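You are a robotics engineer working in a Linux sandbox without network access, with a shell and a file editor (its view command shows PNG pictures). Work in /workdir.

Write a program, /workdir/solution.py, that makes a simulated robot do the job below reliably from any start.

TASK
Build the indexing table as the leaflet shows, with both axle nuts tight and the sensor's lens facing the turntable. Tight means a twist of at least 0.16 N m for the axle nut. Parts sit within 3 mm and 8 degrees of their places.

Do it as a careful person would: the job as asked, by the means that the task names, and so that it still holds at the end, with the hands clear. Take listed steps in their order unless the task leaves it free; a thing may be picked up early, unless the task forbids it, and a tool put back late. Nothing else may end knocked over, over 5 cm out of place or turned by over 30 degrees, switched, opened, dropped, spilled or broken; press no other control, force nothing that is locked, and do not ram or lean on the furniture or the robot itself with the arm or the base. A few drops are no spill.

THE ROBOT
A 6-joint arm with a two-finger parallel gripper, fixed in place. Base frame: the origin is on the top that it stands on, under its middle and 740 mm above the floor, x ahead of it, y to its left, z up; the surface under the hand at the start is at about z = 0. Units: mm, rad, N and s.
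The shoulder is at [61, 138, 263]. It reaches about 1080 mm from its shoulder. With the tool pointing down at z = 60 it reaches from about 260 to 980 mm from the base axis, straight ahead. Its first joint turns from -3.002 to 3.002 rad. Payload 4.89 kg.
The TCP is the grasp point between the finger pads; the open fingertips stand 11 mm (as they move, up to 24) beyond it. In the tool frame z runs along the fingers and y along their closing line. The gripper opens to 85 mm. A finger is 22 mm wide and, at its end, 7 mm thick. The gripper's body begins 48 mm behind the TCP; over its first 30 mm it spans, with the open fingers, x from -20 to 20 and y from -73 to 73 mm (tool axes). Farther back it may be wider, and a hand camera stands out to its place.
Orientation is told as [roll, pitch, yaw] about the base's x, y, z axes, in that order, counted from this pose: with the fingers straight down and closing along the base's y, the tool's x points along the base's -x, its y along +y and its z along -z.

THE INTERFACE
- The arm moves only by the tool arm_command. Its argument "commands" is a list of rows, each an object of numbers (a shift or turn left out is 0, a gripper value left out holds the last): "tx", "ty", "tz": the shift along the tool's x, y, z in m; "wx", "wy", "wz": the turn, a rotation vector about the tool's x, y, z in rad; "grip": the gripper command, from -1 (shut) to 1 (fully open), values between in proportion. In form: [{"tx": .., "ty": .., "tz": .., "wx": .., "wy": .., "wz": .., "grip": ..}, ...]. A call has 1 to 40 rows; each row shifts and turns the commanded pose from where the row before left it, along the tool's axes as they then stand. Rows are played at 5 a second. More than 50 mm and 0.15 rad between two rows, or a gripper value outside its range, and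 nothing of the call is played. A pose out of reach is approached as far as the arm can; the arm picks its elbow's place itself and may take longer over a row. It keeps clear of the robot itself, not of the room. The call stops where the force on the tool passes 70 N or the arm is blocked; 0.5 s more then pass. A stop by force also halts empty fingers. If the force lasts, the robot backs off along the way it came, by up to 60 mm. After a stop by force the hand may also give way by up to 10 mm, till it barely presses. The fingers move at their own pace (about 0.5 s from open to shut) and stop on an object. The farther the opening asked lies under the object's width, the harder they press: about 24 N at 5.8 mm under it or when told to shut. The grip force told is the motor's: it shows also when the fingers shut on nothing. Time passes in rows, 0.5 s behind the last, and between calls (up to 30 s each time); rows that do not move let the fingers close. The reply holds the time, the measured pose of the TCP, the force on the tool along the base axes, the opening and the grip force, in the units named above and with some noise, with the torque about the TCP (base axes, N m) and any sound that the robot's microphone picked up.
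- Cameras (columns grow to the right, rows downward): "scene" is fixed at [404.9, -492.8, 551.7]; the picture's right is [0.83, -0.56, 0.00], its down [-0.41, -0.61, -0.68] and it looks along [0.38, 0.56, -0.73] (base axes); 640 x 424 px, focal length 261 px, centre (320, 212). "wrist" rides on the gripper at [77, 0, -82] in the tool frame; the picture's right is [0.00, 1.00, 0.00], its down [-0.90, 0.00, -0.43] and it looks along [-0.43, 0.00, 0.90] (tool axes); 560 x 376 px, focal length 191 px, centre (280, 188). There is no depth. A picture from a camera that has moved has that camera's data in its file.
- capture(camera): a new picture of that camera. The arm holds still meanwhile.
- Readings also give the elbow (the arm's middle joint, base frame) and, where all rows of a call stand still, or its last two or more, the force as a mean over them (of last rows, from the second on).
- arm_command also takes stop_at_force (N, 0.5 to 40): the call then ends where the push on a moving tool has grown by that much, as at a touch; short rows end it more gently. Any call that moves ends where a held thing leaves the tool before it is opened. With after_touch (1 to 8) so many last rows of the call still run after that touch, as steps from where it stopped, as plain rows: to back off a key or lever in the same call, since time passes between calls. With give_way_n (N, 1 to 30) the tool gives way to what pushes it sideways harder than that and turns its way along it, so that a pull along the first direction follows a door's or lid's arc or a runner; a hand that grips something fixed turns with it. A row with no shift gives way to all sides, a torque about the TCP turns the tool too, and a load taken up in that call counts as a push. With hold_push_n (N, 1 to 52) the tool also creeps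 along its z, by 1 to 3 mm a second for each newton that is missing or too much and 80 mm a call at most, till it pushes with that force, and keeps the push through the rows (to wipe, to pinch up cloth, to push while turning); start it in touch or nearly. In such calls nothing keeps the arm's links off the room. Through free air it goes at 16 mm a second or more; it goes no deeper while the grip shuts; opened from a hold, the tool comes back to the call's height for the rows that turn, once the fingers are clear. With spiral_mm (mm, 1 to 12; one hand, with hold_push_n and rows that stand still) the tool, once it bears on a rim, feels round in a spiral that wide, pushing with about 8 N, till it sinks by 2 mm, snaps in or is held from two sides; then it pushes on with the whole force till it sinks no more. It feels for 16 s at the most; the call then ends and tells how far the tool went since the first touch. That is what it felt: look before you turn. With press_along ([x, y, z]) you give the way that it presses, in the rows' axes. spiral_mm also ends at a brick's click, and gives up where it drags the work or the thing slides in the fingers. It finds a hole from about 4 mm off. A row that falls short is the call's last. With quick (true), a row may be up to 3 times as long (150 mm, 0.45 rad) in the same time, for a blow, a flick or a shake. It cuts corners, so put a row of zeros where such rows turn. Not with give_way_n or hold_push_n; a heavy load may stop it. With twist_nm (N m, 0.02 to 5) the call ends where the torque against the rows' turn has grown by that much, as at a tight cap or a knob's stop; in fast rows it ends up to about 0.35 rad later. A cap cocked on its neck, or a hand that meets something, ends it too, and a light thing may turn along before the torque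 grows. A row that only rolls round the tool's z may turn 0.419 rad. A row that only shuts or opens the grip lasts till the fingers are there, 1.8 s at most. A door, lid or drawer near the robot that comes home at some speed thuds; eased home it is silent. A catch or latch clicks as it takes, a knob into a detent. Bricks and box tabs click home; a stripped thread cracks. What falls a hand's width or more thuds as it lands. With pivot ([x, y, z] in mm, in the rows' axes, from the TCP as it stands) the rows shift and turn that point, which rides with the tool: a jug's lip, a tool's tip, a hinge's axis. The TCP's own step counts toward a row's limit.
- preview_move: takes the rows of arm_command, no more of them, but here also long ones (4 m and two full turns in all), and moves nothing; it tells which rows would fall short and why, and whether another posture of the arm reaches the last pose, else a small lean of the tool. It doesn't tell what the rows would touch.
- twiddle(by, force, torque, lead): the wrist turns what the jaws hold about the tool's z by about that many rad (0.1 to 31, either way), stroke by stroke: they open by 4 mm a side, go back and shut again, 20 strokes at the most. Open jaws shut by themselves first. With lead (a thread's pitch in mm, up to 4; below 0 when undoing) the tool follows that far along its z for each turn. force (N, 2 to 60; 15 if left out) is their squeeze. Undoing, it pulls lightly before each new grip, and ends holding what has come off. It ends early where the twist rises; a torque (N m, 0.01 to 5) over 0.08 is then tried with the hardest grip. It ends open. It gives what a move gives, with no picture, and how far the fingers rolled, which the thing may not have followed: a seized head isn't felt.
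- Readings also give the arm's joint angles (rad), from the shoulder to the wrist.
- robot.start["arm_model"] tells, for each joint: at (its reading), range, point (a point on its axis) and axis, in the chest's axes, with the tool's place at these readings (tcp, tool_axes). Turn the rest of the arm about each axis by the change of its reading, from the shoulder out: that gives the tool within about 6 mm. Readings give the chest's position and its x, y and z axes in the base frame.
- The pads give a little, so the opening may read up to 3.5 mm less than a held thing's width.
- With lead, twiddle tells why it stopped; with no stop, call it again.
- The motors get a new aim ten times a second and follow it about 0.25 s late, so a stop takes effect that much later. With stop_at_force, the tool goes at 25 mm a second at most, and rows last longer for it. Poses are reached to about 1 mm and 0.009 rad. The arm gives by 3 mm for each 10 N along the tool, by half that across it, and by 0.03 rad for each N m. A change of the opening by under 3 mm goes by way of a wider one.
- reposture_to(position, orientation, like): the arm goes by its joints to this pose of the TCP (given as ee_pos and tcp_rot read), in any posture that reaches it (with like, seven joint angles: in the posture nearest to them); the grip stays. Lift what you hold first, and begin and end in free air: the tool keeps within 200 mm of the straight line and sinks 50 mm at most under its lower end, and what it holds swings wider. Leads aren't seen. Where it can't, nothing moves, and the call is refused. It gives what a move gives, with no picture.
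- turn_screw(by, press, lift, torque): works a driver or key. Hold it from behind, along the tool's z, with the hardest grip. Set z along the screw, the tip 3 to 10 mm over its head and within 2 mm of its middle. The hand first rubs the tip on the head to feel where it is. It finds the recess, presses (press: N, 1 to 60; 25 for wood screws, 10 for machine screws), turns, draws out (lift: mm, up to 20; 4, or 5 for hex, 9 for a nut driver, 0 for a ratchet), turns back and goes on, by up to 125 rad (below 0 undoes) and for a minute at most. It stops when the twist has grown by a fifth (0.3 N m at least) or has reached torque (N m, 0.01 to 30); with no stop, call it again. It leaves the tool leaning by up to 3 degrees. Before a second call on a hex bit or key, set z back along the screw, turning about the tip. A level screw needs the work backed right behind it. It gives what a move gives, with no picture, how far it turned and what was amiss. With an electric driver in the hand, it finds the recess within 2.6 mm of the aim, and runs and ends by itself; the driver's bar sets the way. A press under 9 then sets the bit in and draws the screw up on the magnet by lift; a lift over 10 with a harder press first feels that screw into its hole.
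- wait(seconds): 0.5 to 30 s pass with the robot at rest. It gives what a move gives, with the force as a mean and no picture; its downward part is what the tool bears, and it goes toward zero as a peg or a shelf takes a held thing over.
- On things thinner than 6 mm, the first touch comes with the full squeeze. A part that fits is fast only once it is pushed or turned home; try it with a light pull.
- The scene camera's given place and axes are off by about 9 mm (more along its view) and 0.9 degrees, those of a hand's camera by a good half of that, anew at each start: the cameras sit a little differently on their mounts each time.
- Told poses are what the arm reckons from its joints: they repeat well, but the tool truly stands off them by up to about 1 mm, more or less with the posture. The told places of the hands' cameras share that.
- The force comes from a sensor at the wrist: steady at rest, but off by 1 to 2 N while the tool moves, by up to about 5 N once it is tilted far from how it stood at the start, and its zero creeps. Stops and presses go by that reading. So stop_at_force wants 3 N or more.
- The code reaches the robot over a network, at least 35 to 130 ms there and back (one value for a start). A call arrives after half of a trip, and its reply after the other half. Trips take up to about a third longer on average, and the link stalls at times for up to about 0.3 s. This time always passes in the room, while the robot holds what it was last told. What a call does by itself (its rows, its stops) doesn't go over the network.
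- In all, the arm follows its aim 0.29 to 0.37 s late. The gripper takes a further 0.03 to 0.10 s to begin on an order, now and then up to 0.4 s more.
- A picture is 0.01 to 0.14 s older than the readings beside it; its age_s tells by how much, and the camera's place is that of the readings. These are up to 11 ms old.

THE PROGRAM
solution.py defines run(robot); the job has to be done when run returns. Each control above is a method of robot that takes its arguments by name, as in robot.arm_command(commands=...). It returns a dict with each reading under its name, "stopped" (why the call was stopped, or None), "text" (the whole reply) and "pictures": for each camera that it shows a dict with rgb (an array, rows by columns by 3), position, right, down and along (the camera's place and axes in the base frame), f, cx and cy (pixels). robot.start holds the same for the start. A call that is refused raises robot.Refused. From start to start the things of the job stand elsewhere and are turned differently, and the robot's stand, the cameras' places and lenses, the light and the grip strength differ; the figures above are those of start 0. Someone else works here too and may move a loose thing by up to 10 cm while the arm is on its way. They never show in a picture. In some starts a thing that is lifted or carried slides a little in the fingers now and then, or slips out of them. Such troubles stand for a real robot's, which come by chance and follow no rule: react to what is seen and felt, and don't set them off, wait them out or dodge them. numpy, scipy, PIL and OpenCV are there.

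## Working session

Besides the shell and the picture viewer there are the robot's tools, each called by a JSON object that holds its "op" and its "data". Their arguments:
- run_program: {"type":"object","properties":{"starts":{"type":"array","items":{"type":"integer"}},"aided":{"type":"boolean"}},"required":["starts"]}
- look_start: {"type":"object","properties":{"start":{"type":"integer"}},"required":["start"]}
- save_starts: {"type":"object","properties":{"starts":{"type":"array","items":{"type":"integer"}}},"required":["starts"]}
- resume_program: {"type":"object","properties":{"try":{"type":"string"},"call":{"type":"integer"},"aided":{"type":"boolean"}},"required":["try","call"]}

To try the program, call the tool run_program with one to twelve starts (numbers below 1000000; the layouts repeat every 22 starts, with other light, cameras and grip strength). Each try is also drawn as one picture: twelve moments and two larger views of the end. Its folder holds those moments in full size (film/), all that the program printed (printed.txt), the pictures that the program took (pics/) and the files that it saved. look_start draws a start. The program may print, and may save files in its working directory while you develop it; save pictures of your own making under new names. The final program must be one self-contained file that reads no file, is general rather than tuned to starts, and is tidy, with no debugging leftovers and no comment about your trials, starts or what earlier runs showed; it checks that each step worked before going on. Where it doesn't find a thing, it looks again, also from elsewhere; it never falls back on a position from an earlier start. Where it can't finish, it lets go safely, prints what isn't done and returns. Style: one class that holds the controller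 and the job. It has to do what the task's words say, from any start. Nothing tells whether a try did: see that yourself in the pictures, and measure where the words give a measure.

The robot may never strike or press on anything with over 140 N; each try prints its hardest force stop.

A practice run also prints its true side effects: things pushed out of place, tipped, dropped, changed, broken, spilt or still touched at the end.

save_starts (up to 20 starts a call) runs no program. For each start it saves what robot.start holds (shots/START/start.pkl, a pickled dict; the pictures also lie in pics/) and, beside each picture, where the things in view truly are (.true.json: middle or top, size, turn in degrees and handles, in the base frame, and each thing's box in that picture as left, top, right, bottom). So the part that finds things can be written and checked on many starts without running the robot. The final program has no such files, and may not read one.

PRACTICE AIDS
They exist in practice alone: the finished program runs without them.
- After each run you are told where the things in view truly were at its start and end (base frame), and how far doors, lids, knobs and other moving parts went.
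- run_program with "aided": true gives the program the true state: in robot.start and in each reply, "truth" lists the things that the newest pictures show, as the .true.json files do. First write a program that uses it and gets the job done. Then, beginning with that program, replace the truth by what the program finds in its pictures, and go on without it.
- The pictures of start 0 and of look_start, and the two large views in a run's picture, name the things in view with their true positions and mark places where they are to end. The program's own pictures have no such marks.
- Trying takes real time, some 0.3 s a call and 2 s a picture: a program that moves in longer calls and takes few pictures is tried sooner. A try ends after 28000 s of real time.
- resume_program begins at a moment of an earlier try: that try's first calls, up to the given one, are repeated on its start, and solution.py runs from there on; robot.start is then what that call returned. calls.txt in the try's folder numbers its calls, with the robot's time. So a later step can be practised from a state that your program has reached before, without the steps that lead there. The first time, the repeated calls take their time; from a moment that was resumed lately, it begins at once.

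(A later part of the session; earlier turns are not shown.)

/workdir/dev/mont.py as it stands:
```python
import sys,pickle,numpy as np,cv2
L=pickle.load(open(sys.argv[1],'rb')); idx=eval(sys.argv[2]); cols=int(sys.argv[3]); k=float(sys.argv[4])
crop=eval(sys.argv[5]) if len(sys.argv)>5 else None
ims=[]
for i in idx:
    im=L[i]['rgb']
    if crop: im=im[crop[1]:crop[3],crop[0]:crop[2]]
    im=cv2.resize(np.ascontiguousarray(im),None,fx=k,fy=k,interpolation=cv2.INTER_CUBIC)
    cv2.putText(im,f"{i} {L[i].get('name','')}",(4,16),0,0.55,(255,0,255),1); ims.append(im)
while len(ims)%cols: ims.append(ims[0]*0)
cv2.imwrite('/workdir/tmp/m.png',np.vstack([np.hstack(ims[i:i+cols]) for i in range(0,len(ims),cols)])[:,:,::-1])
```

{"op": "run_program", "data": {"starts": [2,1], "aided": true}}

```text
start 2: the program ran to its end; ended at 488 s after 235 calls; force stops 0; side effects: none; picture: runs/008_start2/film.png
truly, at the start (base frame, mm): indexer base middle [205.0, 480.0, 45.0], turned 90.0 degrees; short spacer middle [318.0, 869.0, 5.0], turned 31.0 degrees; long spacer middle [357.0, 540.0, 9.0], turned -87.0 degrees; drive wheel middle [49.0, 822.0, 24.0], turned 14.0 degrees; star wheel middle [331.0, 251.0, 23.0], turned 121.0 degrees; turntable middle [129.0, 208.0, 10.0], turned 109.0 degrees; hand wheel middle [194.0, 727.0, 7.0], turned -96.0 degrees; workpiece nest middle [408.0, 443.0, 8.0], turned -4.0 degrees; workpiece nest middle [69.0, 362.0, 8.0], turned 51.0 degrees; workpiece nest middle [366.0, 375.0, 8.0], turned -95.0 degrees; workpiece nest middle [405.0, 670.0, 8.0], turned 114.0 degrees; optical sensor middle [67.0, 513.0, 14.0], turned 64.0 degrees; axle nut middle [244.0, 790.0, 7.0], turned -20.0 degrees; axle nut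 middle [345.0, 790.0, 7.0], turned 157.0 degrees; leaflet middle [-100.0, 433.0, 133.0], turned 92.0 degrees
truly, at the end (base frame, mm): indexer base middle [205.0, 480.0, 45.0], turned 90.0 degrees; short spacer middle [318.0, 869.0, 5.0], turned 31.0 degrees; long spacer middle [357.0, 540.0, 9.0], turned -87.0 degrees; drive wheel middle [49.0, 822.0, 24.0], turned 14.0 degrees; star wheel middle [331.0, 251.0, 23.0], turned 121.0 degrees; turntable middle [77.0, 130.0, 10.0], turned 110.0 degrees; hand wheel middle [194.0, 727.0, 7.0], turned -96.0 degrees; workpiece nest middle [408.0, 443.0, 8.0], turned -4.0 degrees; workpiece nest middle [69.0, 362.0, 8.0], turned 51.0 degrees; workpiece nest middle [366.0, 375.0, 8.0], turned -95.0 degrees; workpiece nest middle [405.0, 670.0, 8.0], turned 114.0 degrees; optical sensor middle [67.0, 513.0, 14.0], turned 64.0 degrees; axle nut middle [244.0, 790.0, 7.0], turned -20.0 degrees; axle nut middle [345.0, 790.0, 7.0], turned 157.0 degrees
go [155.4 315.9 270.    1.3   0. ] err [ 9.7 38.9 13.7] F [-0.6, 0.5, -0.6] None
go [ 3.18e+02  8.69e+02  1.30e+02 -9.00e-01  1.00e-01] err [-0.5  1.8  2.9] F [-0.1, -0.3, 0.3] None
go [331.  251.   64.   -1.5   0. ] err [-2.2 -0.7 -2.2] F [0.0, 0.3, 0.6] None

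start 1: the program ran to its end; ended at 456 s after 235 calls; force stops 0; side effects: none; picture: runs/008_start1/film.png
truly, at the start (base frame, mm): indexer base middle [105.0, 480.0, 45.0], turned 90.0 degrees; short spacer middle [207.0, 844.0, 5.0], turned 128.0 degrees; long spacer middle [249.0, 667.0, 9.0], turned 26.0 degrees; drive wheel middle [11.0, 744.0, 24.0], turned 132.0 degrees; star wheel middle [268.0, 208.0, 23.0], turned 96.0 degrees; turntable middle [23.0, 233.0, 10.0], turned 108.0 degrees; hand wheel middle [287.0, 868.0, 7.0], turned -18.0 degrees; workpiece nest middle [298.0, 503.0, 8.0], turned 95.0 degrees; workpiece nest middle [-44.0, 457.0, 8.0], turned 13.0 degrees; workpiece nest middle [320.0, 599.0, 8.0], turned -73.0 degrees; workpiece nest middle [109.0, 881.0, 8.0], turned -168.0 degrees; optical sensor middle [208.0, 615.0, 14.0], turned -115.0 degrees; axle nut middle [157.0, 789.0, 7.0], turned 112.0 degrees; axle nut middle [154.0, 680.0, 7.0], turned -72.0 degrees; leaflet middle [-203.0, 461.0, 133.0], turned 86.0 degrees
truly, at the end (base frame, mm): indexer base middle [105.0, 480.0, 45.0], turned 90.0 degrees; short spacer middle [207.0, 844.0, 5.0], turned 128.0 degrees; long spacer middle [249.0, 667.0, 9.0], turned 26.0 degrees; drive wheel middle [11.0, 744.0, 24.0], turned 132.0 degrees; star wheel middle [268.0, 208.0, 23.0], turned 96.0 degrees; turntable middle [23.0, 233.0, 10.0], turned 108.0 degrees; hand wheel middle [287.0, 868.0, 7.0], turned -18.0 degrees; workpiece nest middle [298.0, 503.0, 8.0], turned 95.0 degrees; workpiece nest middle [-44.0, 457.0, 8.0], turned 13.0 degrees; workpiece nest middle [320.0, 599.0, 8.0], turned -73.0 degrees; workpiece nest middle [109.0, 881.0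, 8.0], turned -168.0 degrees; optical sensor middle [208.0, 615.0, 14.0], turned -115.0 degrees; axle nut middle [157.0, 789.0, 7.0], turned 112.0 degrees; axle nut middle [154.0, 680.0, 7.0], turned -72.0 degrees
go [ 90.8 328.6 270.    1.5   0. ] err [-91.7  20.7  33.3] F [0.9, -0.3, -0.3] None
go [ 23.  233.  130.    1.1   0.3] err [102.8  -9.5  -0.3] F [1.9, -0.7, -0.1] None
```

View /workdir/runs/008_start2/film.png

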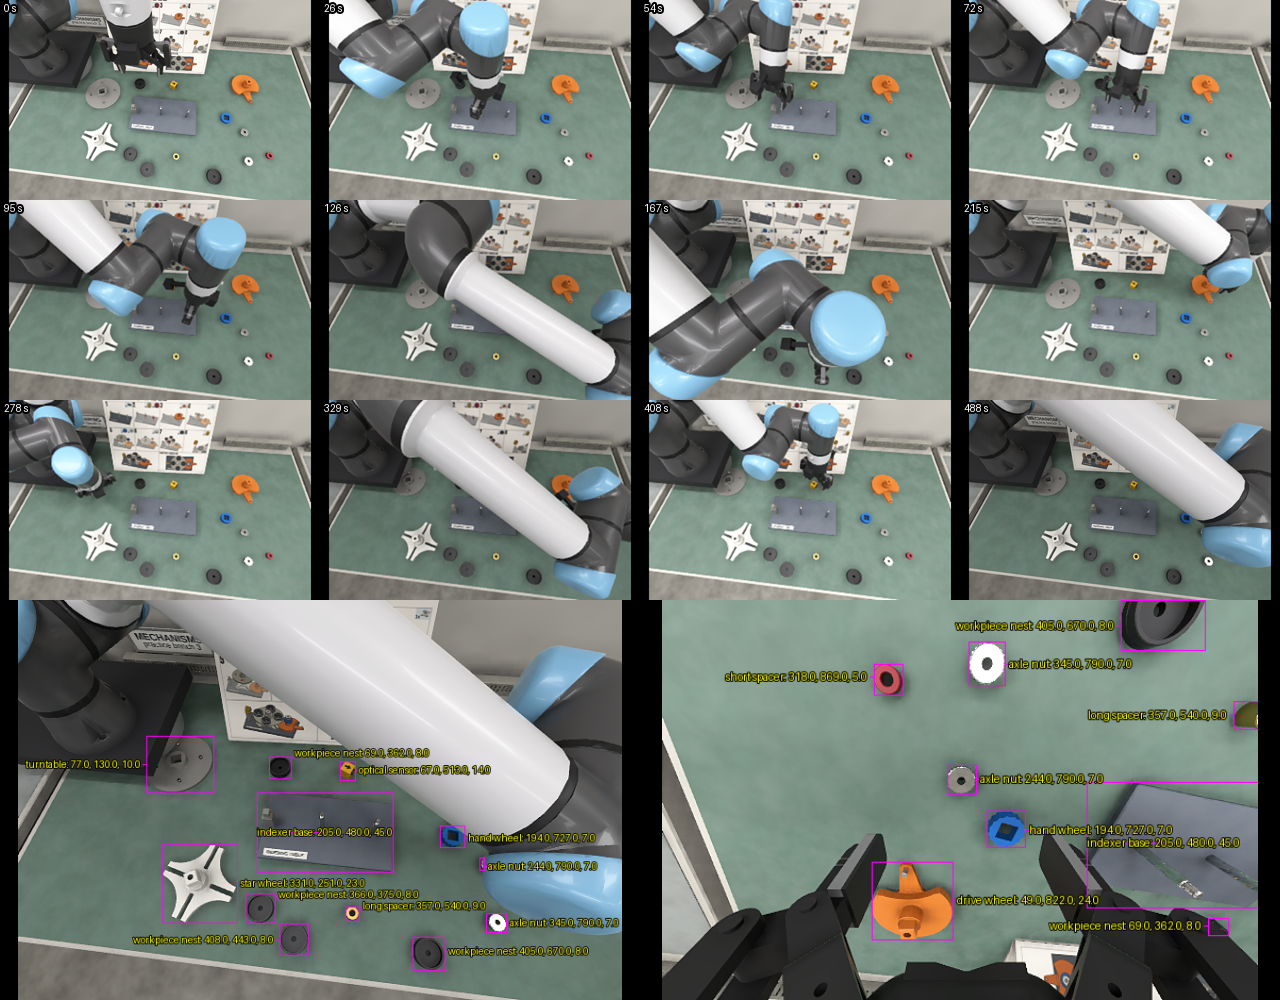

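```bash
cd /workdir; python3 - <<'E'
import pickle
for s in (2,1):
  L=pickle.load(open(f'runs/008_start{s}/log.pkl','rb'))
  print([(i,p['name'][:5]) for i,p in enumerate(L) if i==0 or L[i-1]['name']!=p['name']])
  for i,p in enumerate(L):
    T=p['truth']; T=T['things'] if isinstance(T,dict) else T
    if p['name'] in('turntable',) or i==0: print(i,p['q'],[t['centre'] for t in T if t['name']=='turntable'])
E
python3 dev/mont.py runs/008_start2/log.pkl "[0,34,35,36]" 2 1.2
```

```text
[(0, 'surve'), (3, 'index'), (18, 'short'), (22, 'long '), (26, 'drive'), (30, 'star '), (34, 'turnt'), (38, 'hand '), (42, 'workp'), (46, 'optic'), (50, 'axle ')]
0 [0.911, -0.283, 0.0, 2.232, 1.948, 1.571, 0.117] [[129.0, 208.0, 10.0]]
34 [0.616, 0.155, 0.0, 2.702, 2.471, 1.588, -0.033] [[77.0, 130.0, 10.0]]
35 [0.867, 0.298, 0.0, 2.52, 2.238, 1.789, -0.316] [[77.0, 130.0, 10.0]]
36 [0.782, 0.161, 0.0, 2.728, 2.608, 1.716, -0.445] [[77.0, 130.0, 10.0]]
37 [0.958, 0.22, 0.0, 2.717, 2.683, 1.869, -0.853] [[77.0, 130.0, 10.0]]
[(0, 'surve'), (3, 'index'), (18, 'short'), (22, 'long '), (26, 'drive'), (30, 'star '), (34, 'turnt'), (38, 'hand '), (42, 'workp'), (46, 'optic'), (50, 'axle ')]
0 [1.354, -0.351, 0.0, 2.224, 1.873, 1.567, 0.284] [[23.0, 233.0, 10.0]]
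34 [1.121, 0.145, 0.0, 2.733, 2.599, 1.569, -0.003] [[23.0, 233.0, 10.0]]
35 [1.344, 0.283, 0.0, 2.525, 2.297, 1.759, -0.328] [[23.0, 233.0, 10.0]]
36 [1.255, 0.164, 0.0, 2.733, 2.681, 1.679, -0.457] [[23.0, 233.0, 10.0]]
37 [1.381, 0.204, 0.0, 2.744, 2.782, 1.792, -0.929] [[23.0, 233.0, 10.0]]
```

View /workdir/tmp/m.png

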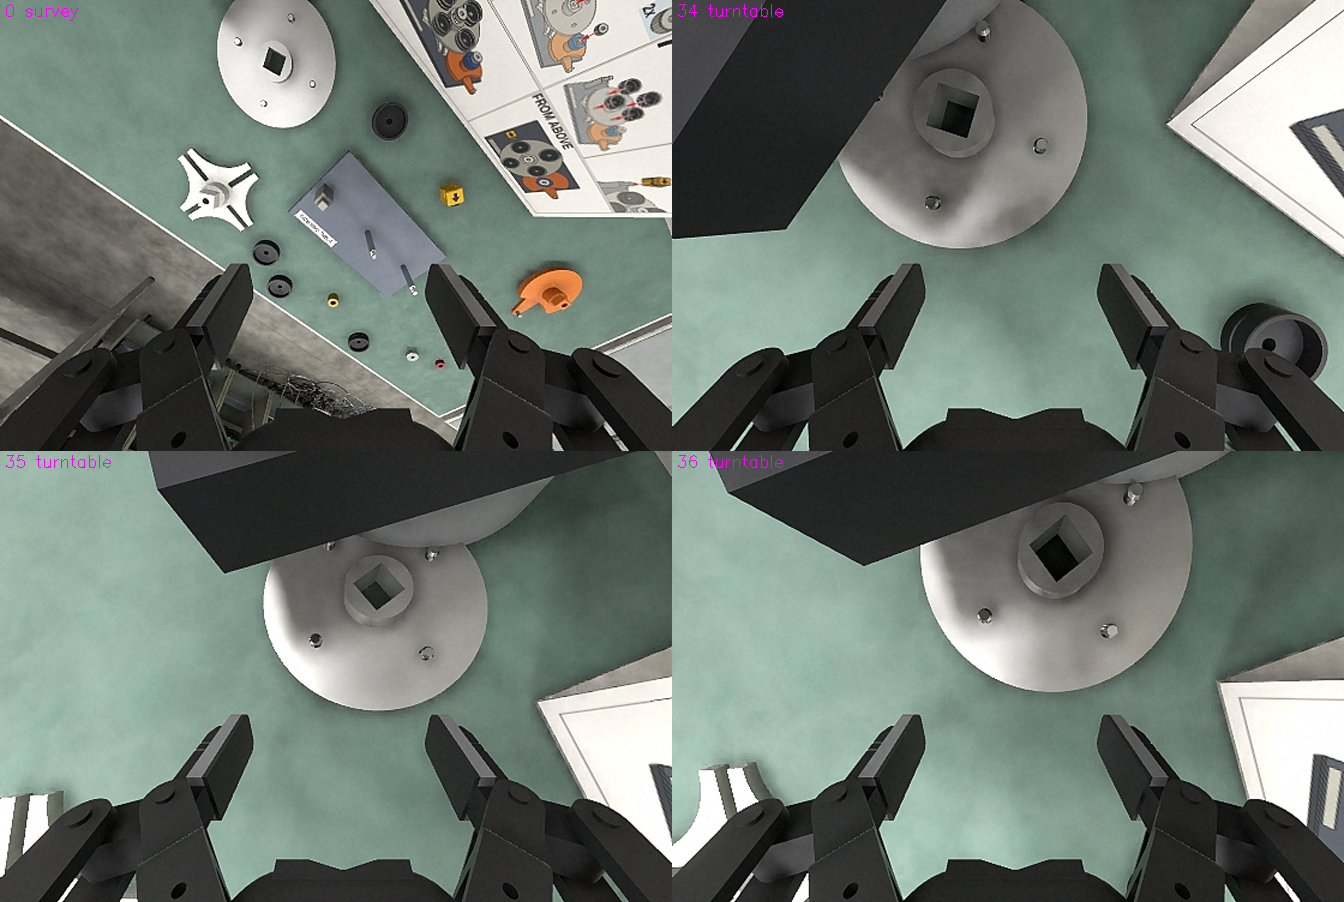

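```bash
cd /workdir; for s in 2 1; do sed -e "s#^L=pickle.*#L=pickle.load(open('runs/008_start$s/log.pkl','rb'))#" -e 's/for n in (6,7,8,10,11)/for n in (6,8,10)/' dev/ba.py > tmp/ba$s.py; python3 tmp/ba$s.py; done
```

```text
[ 7.66849e+01 -1.29000e-02 -8.06367e+01 -7.00000e-04 -9.02800e-01
 -4.30100e-01  1.00000e+00 -6.00000e-04 -2.00000e-04 -1.00000e-04
 -4.30100e-01  9.02800e-01] [0.2909 0.2633 0.1421 0.0005 0.0003 0.0006 0.     0.0006 0.0007 0.0007
 0.0006 0.0003]
2885 [-1.67  3.22  5.9  -0.73 -0.05 -0.06] 1.046 615.8
2885 [-1.68  3.19  5.82 -0.75 -0.04 -0.06  0.17  0.06] 1.044 615.7
2885 [-1.73  3.21  5.82 -0.76 -0.06 -0.06  0.16  0.05 -0.1   0.05] 1.046 615.7
[ 7.62909e+01 -7.90000e-02 -7.92643e+01 -0.00000e+00 -9.02700e-01
 -4.30200e-01  1.00000e+00 -1.00000e-04  1.00000e-04 -1.00000e-04
 -4.30200e-01  9.02800e-01] [3.848e-01 2.770e-01 1.309e-01 6.000e-04 3.000e-04 6.000e-04 0.000e+00
 6.000e-04 6.000e-04 6.000e-04 6.000e-04 3.000e-04]
4863 [  0.83   0.64 -13.55  -1.02   1.01  -0.15] 12.683 1349.7
4863 [  0.87   0.67 -14.4   -0.99   0.99  -0.16   0.78  -0.1 ] 12.656 1349.1
4863 [  0.88   0.61 -14.29  -0.95   1.01  -0.16   0.72  -0.09   0.04  -0.15] 12.671 1349.0
```

```bash
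cd /workdir; python3 - <<'E'
import pickle,numpy as np
np.set_printoptions(suppress=True,precision=3,linewidth=150)
for f in ('008_start2','008_start1'):
    L=pickle.load(open(f'runs/{f}/log.pkl','rb'))
    Cm=np.array([[0,-.9028,-.4301],[1,0,0],[0,-.4301,.9028]])
    Rs=[np.c_[p['right'],p['down'],p['along']]@Cm.T for p in L]
    A=np.vstack([np.c_[R,np.eye(3)] for R in Rs]); y=np.concatenate([p['position']-p['p'] for p in L])
    x=np.linalg.lstsq(A,y,rcond=None)[0]; r=(y-A@x).reshape(-1,3); print(x,r.std(0))
    A=np.vstack([np.c_[R,np.eye(3),np.kron(np.eye(3),p['p']/1000)] for R,p in zip(Rs,L)])
    x=np.linalg.lstsq(A,y,rcond=None)[0]; r=(y-A@x).reshape(-1,3); print(x,r.std(0))
E
```

```text
[ 76.845  -0.054 -81.393   0.084   0.235  -0.794] [0.156 0.152 0.141]
[ 76.843  -0.057 -81.364  -0.026   0.302  -0.816   0.332   0.047   0.119  -0.169  -0.046  -0.022   0.065  -0.004   0.444] [0.153 0.151 0.138]
[ 76.335   0.008 -80.475   0.159  -0.329  -1.219] [0.186 0.134 0.127]
[ 76.332   0.006 -80.404   0.215  -0.268  -1.227   0.475  -0.15   -0.553  -0.15   -0.     -0.398  -0.006   0.133   0.028] [0.173 0.133 0.124]
```

```bash
cd /workdir; cat > dev/rect.py <<'E'
import pickle,numpy as np,cv2
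from scipy.spatial.transform import Rotation as Rot
def cam(p,x):
    C=np.c_[p['right'],p['down'],p['along']]; return p['position']+C@x[:3], C@Rot.from_rotvec(np.array(x[3:6])/100).as_matrix()
def rect(p,x,name,z,half,c=(0,0),n=480):
    T=p['truth']; T=T['things'] if isinstance(T,dict) else T
    t=min([t for t in T if t['name']==name],key=lambda t:np.hypot(*(p['p'][:2]-t['centre'][:2])))
    P,C=cam(p,x); g=(np.arange(n)-(n-1)/2)*2*half/n; X,Y=np.meshgrid(g+c[0],-g+c[1]); a=np.radians(t['yaw'])
    W=np.stack([t['centre'][0]+X*np.cos(a)-Y*np.sin(a),t['centre'][1]+X*np.sin(a)+Y*np.cos(a),X*0+z],-1); Q=(W-P)@C
    im=cv2.remap(p['rgb'],(Q[...,0]/Q[...,2]*191.4+279.5).astype('f'),(Q[...,1]/Q[...,2]*191.4+187.5).astype('f'),cv2.INTER_CUBIC)
    cv2.putText(im,f'{name} z{z} {n/2/half:.1f}px/mm',(4,14),0,.5,(255,0,255)); return im
if __name__=='__main__':
    A=pickle.load(open('runs/005_start0/log.pkl','rb')); xa=[-7.45,-0.71,7.09,-0.49,-0.33,-0.13]
    B=pickle.load(open('runs/008_start2/log.pkl','rb')); xb=[-1.67,3.22,5.9,-0.73,-0.05,-0.06]
    I=[rect(A[20],xa,'drive wheel',14,80),rect(A[20],xa,'drive wheel',47,24,(-11.5,0)),rect(A[32],xa,'star wheel',7,80),rect(A[32],xa,'star wheel',46,24),
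       rect(B[35],xb,'turntable',6,80),rect(B[35],xb,'turntable',20,24),rect(A[23],xa,'hand wheel',14,24),rect(A[38],xa,'optical sensor',28,24),
       rect(A[6],xa,'indexer base',10,80,(-60,0)),rect(A[6],xa,'indexer base',76,24,(-115,0)),rect(A[26],xa,'workpiece nest',16,30),rect(A[14],xa,'axle nut',14,24)]
    cv2.imwrite('tmp/m.png',np.vstack([np.hstack(I[i:i+4]) for i in (0,4,8)])[...,::-1])
    def tri(obs):
        M=np.zeros((3,3));b=np.zeros(3)
        for i,u,v in obs:
            u=(u%816+.5)/2.4-.5+110; v=(v%648+.5)/2.4-.5
            P,C=cam(A[i],xa); d=C@[(u-279.5)/191.4,(v-187.5)/191.4,1]; d/=np.linalg.norm(d); N=np.eye(3)-np.outer(d,d); M+=N;b+=N@P
        return (np.linalg.solve(M,b)-[495,74,0]).round(1)
    print('ax1 top',tri([(40,789,349),(41,1214,349),(42,56,994)]),'shoulder',tri([(40,762,390),(41,1215,391),(42,80,1035)]),'foot',tri([(40,659,512),(41,1217,513),(42,174,1157)]))
    print('ax2 top',tri([(41,1607,368),(42,459,1011)]),'shoulder',tri([(41,1580,406),(42,455,1050)]),'foot',tri([(41,1488,513),(42,443,1157)]))
    print('post corner top',tri([(40,395,369),(41,850,371)]),'shoulder',tri([(40,411,403),(41,905,404)]),tri([(40,411,448),(41,881,449)]))
E
python3 dev/rect.py
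```

```text
ax1 top [-9.7  0.1 86.7] shoulder [-9.7 -1.6 74.5] foot [-9.8 -0.6 11.9]
ax2 top [90.2  0.8 81. ] shoulder [90.1 -0.7 68.6] foot [90.2 -0.3 12.4]
post corner top [-106.1    1.9   78.1] shoulder [-101.8    5.5   62.1] [-101.8  -10.7   60.9]
```

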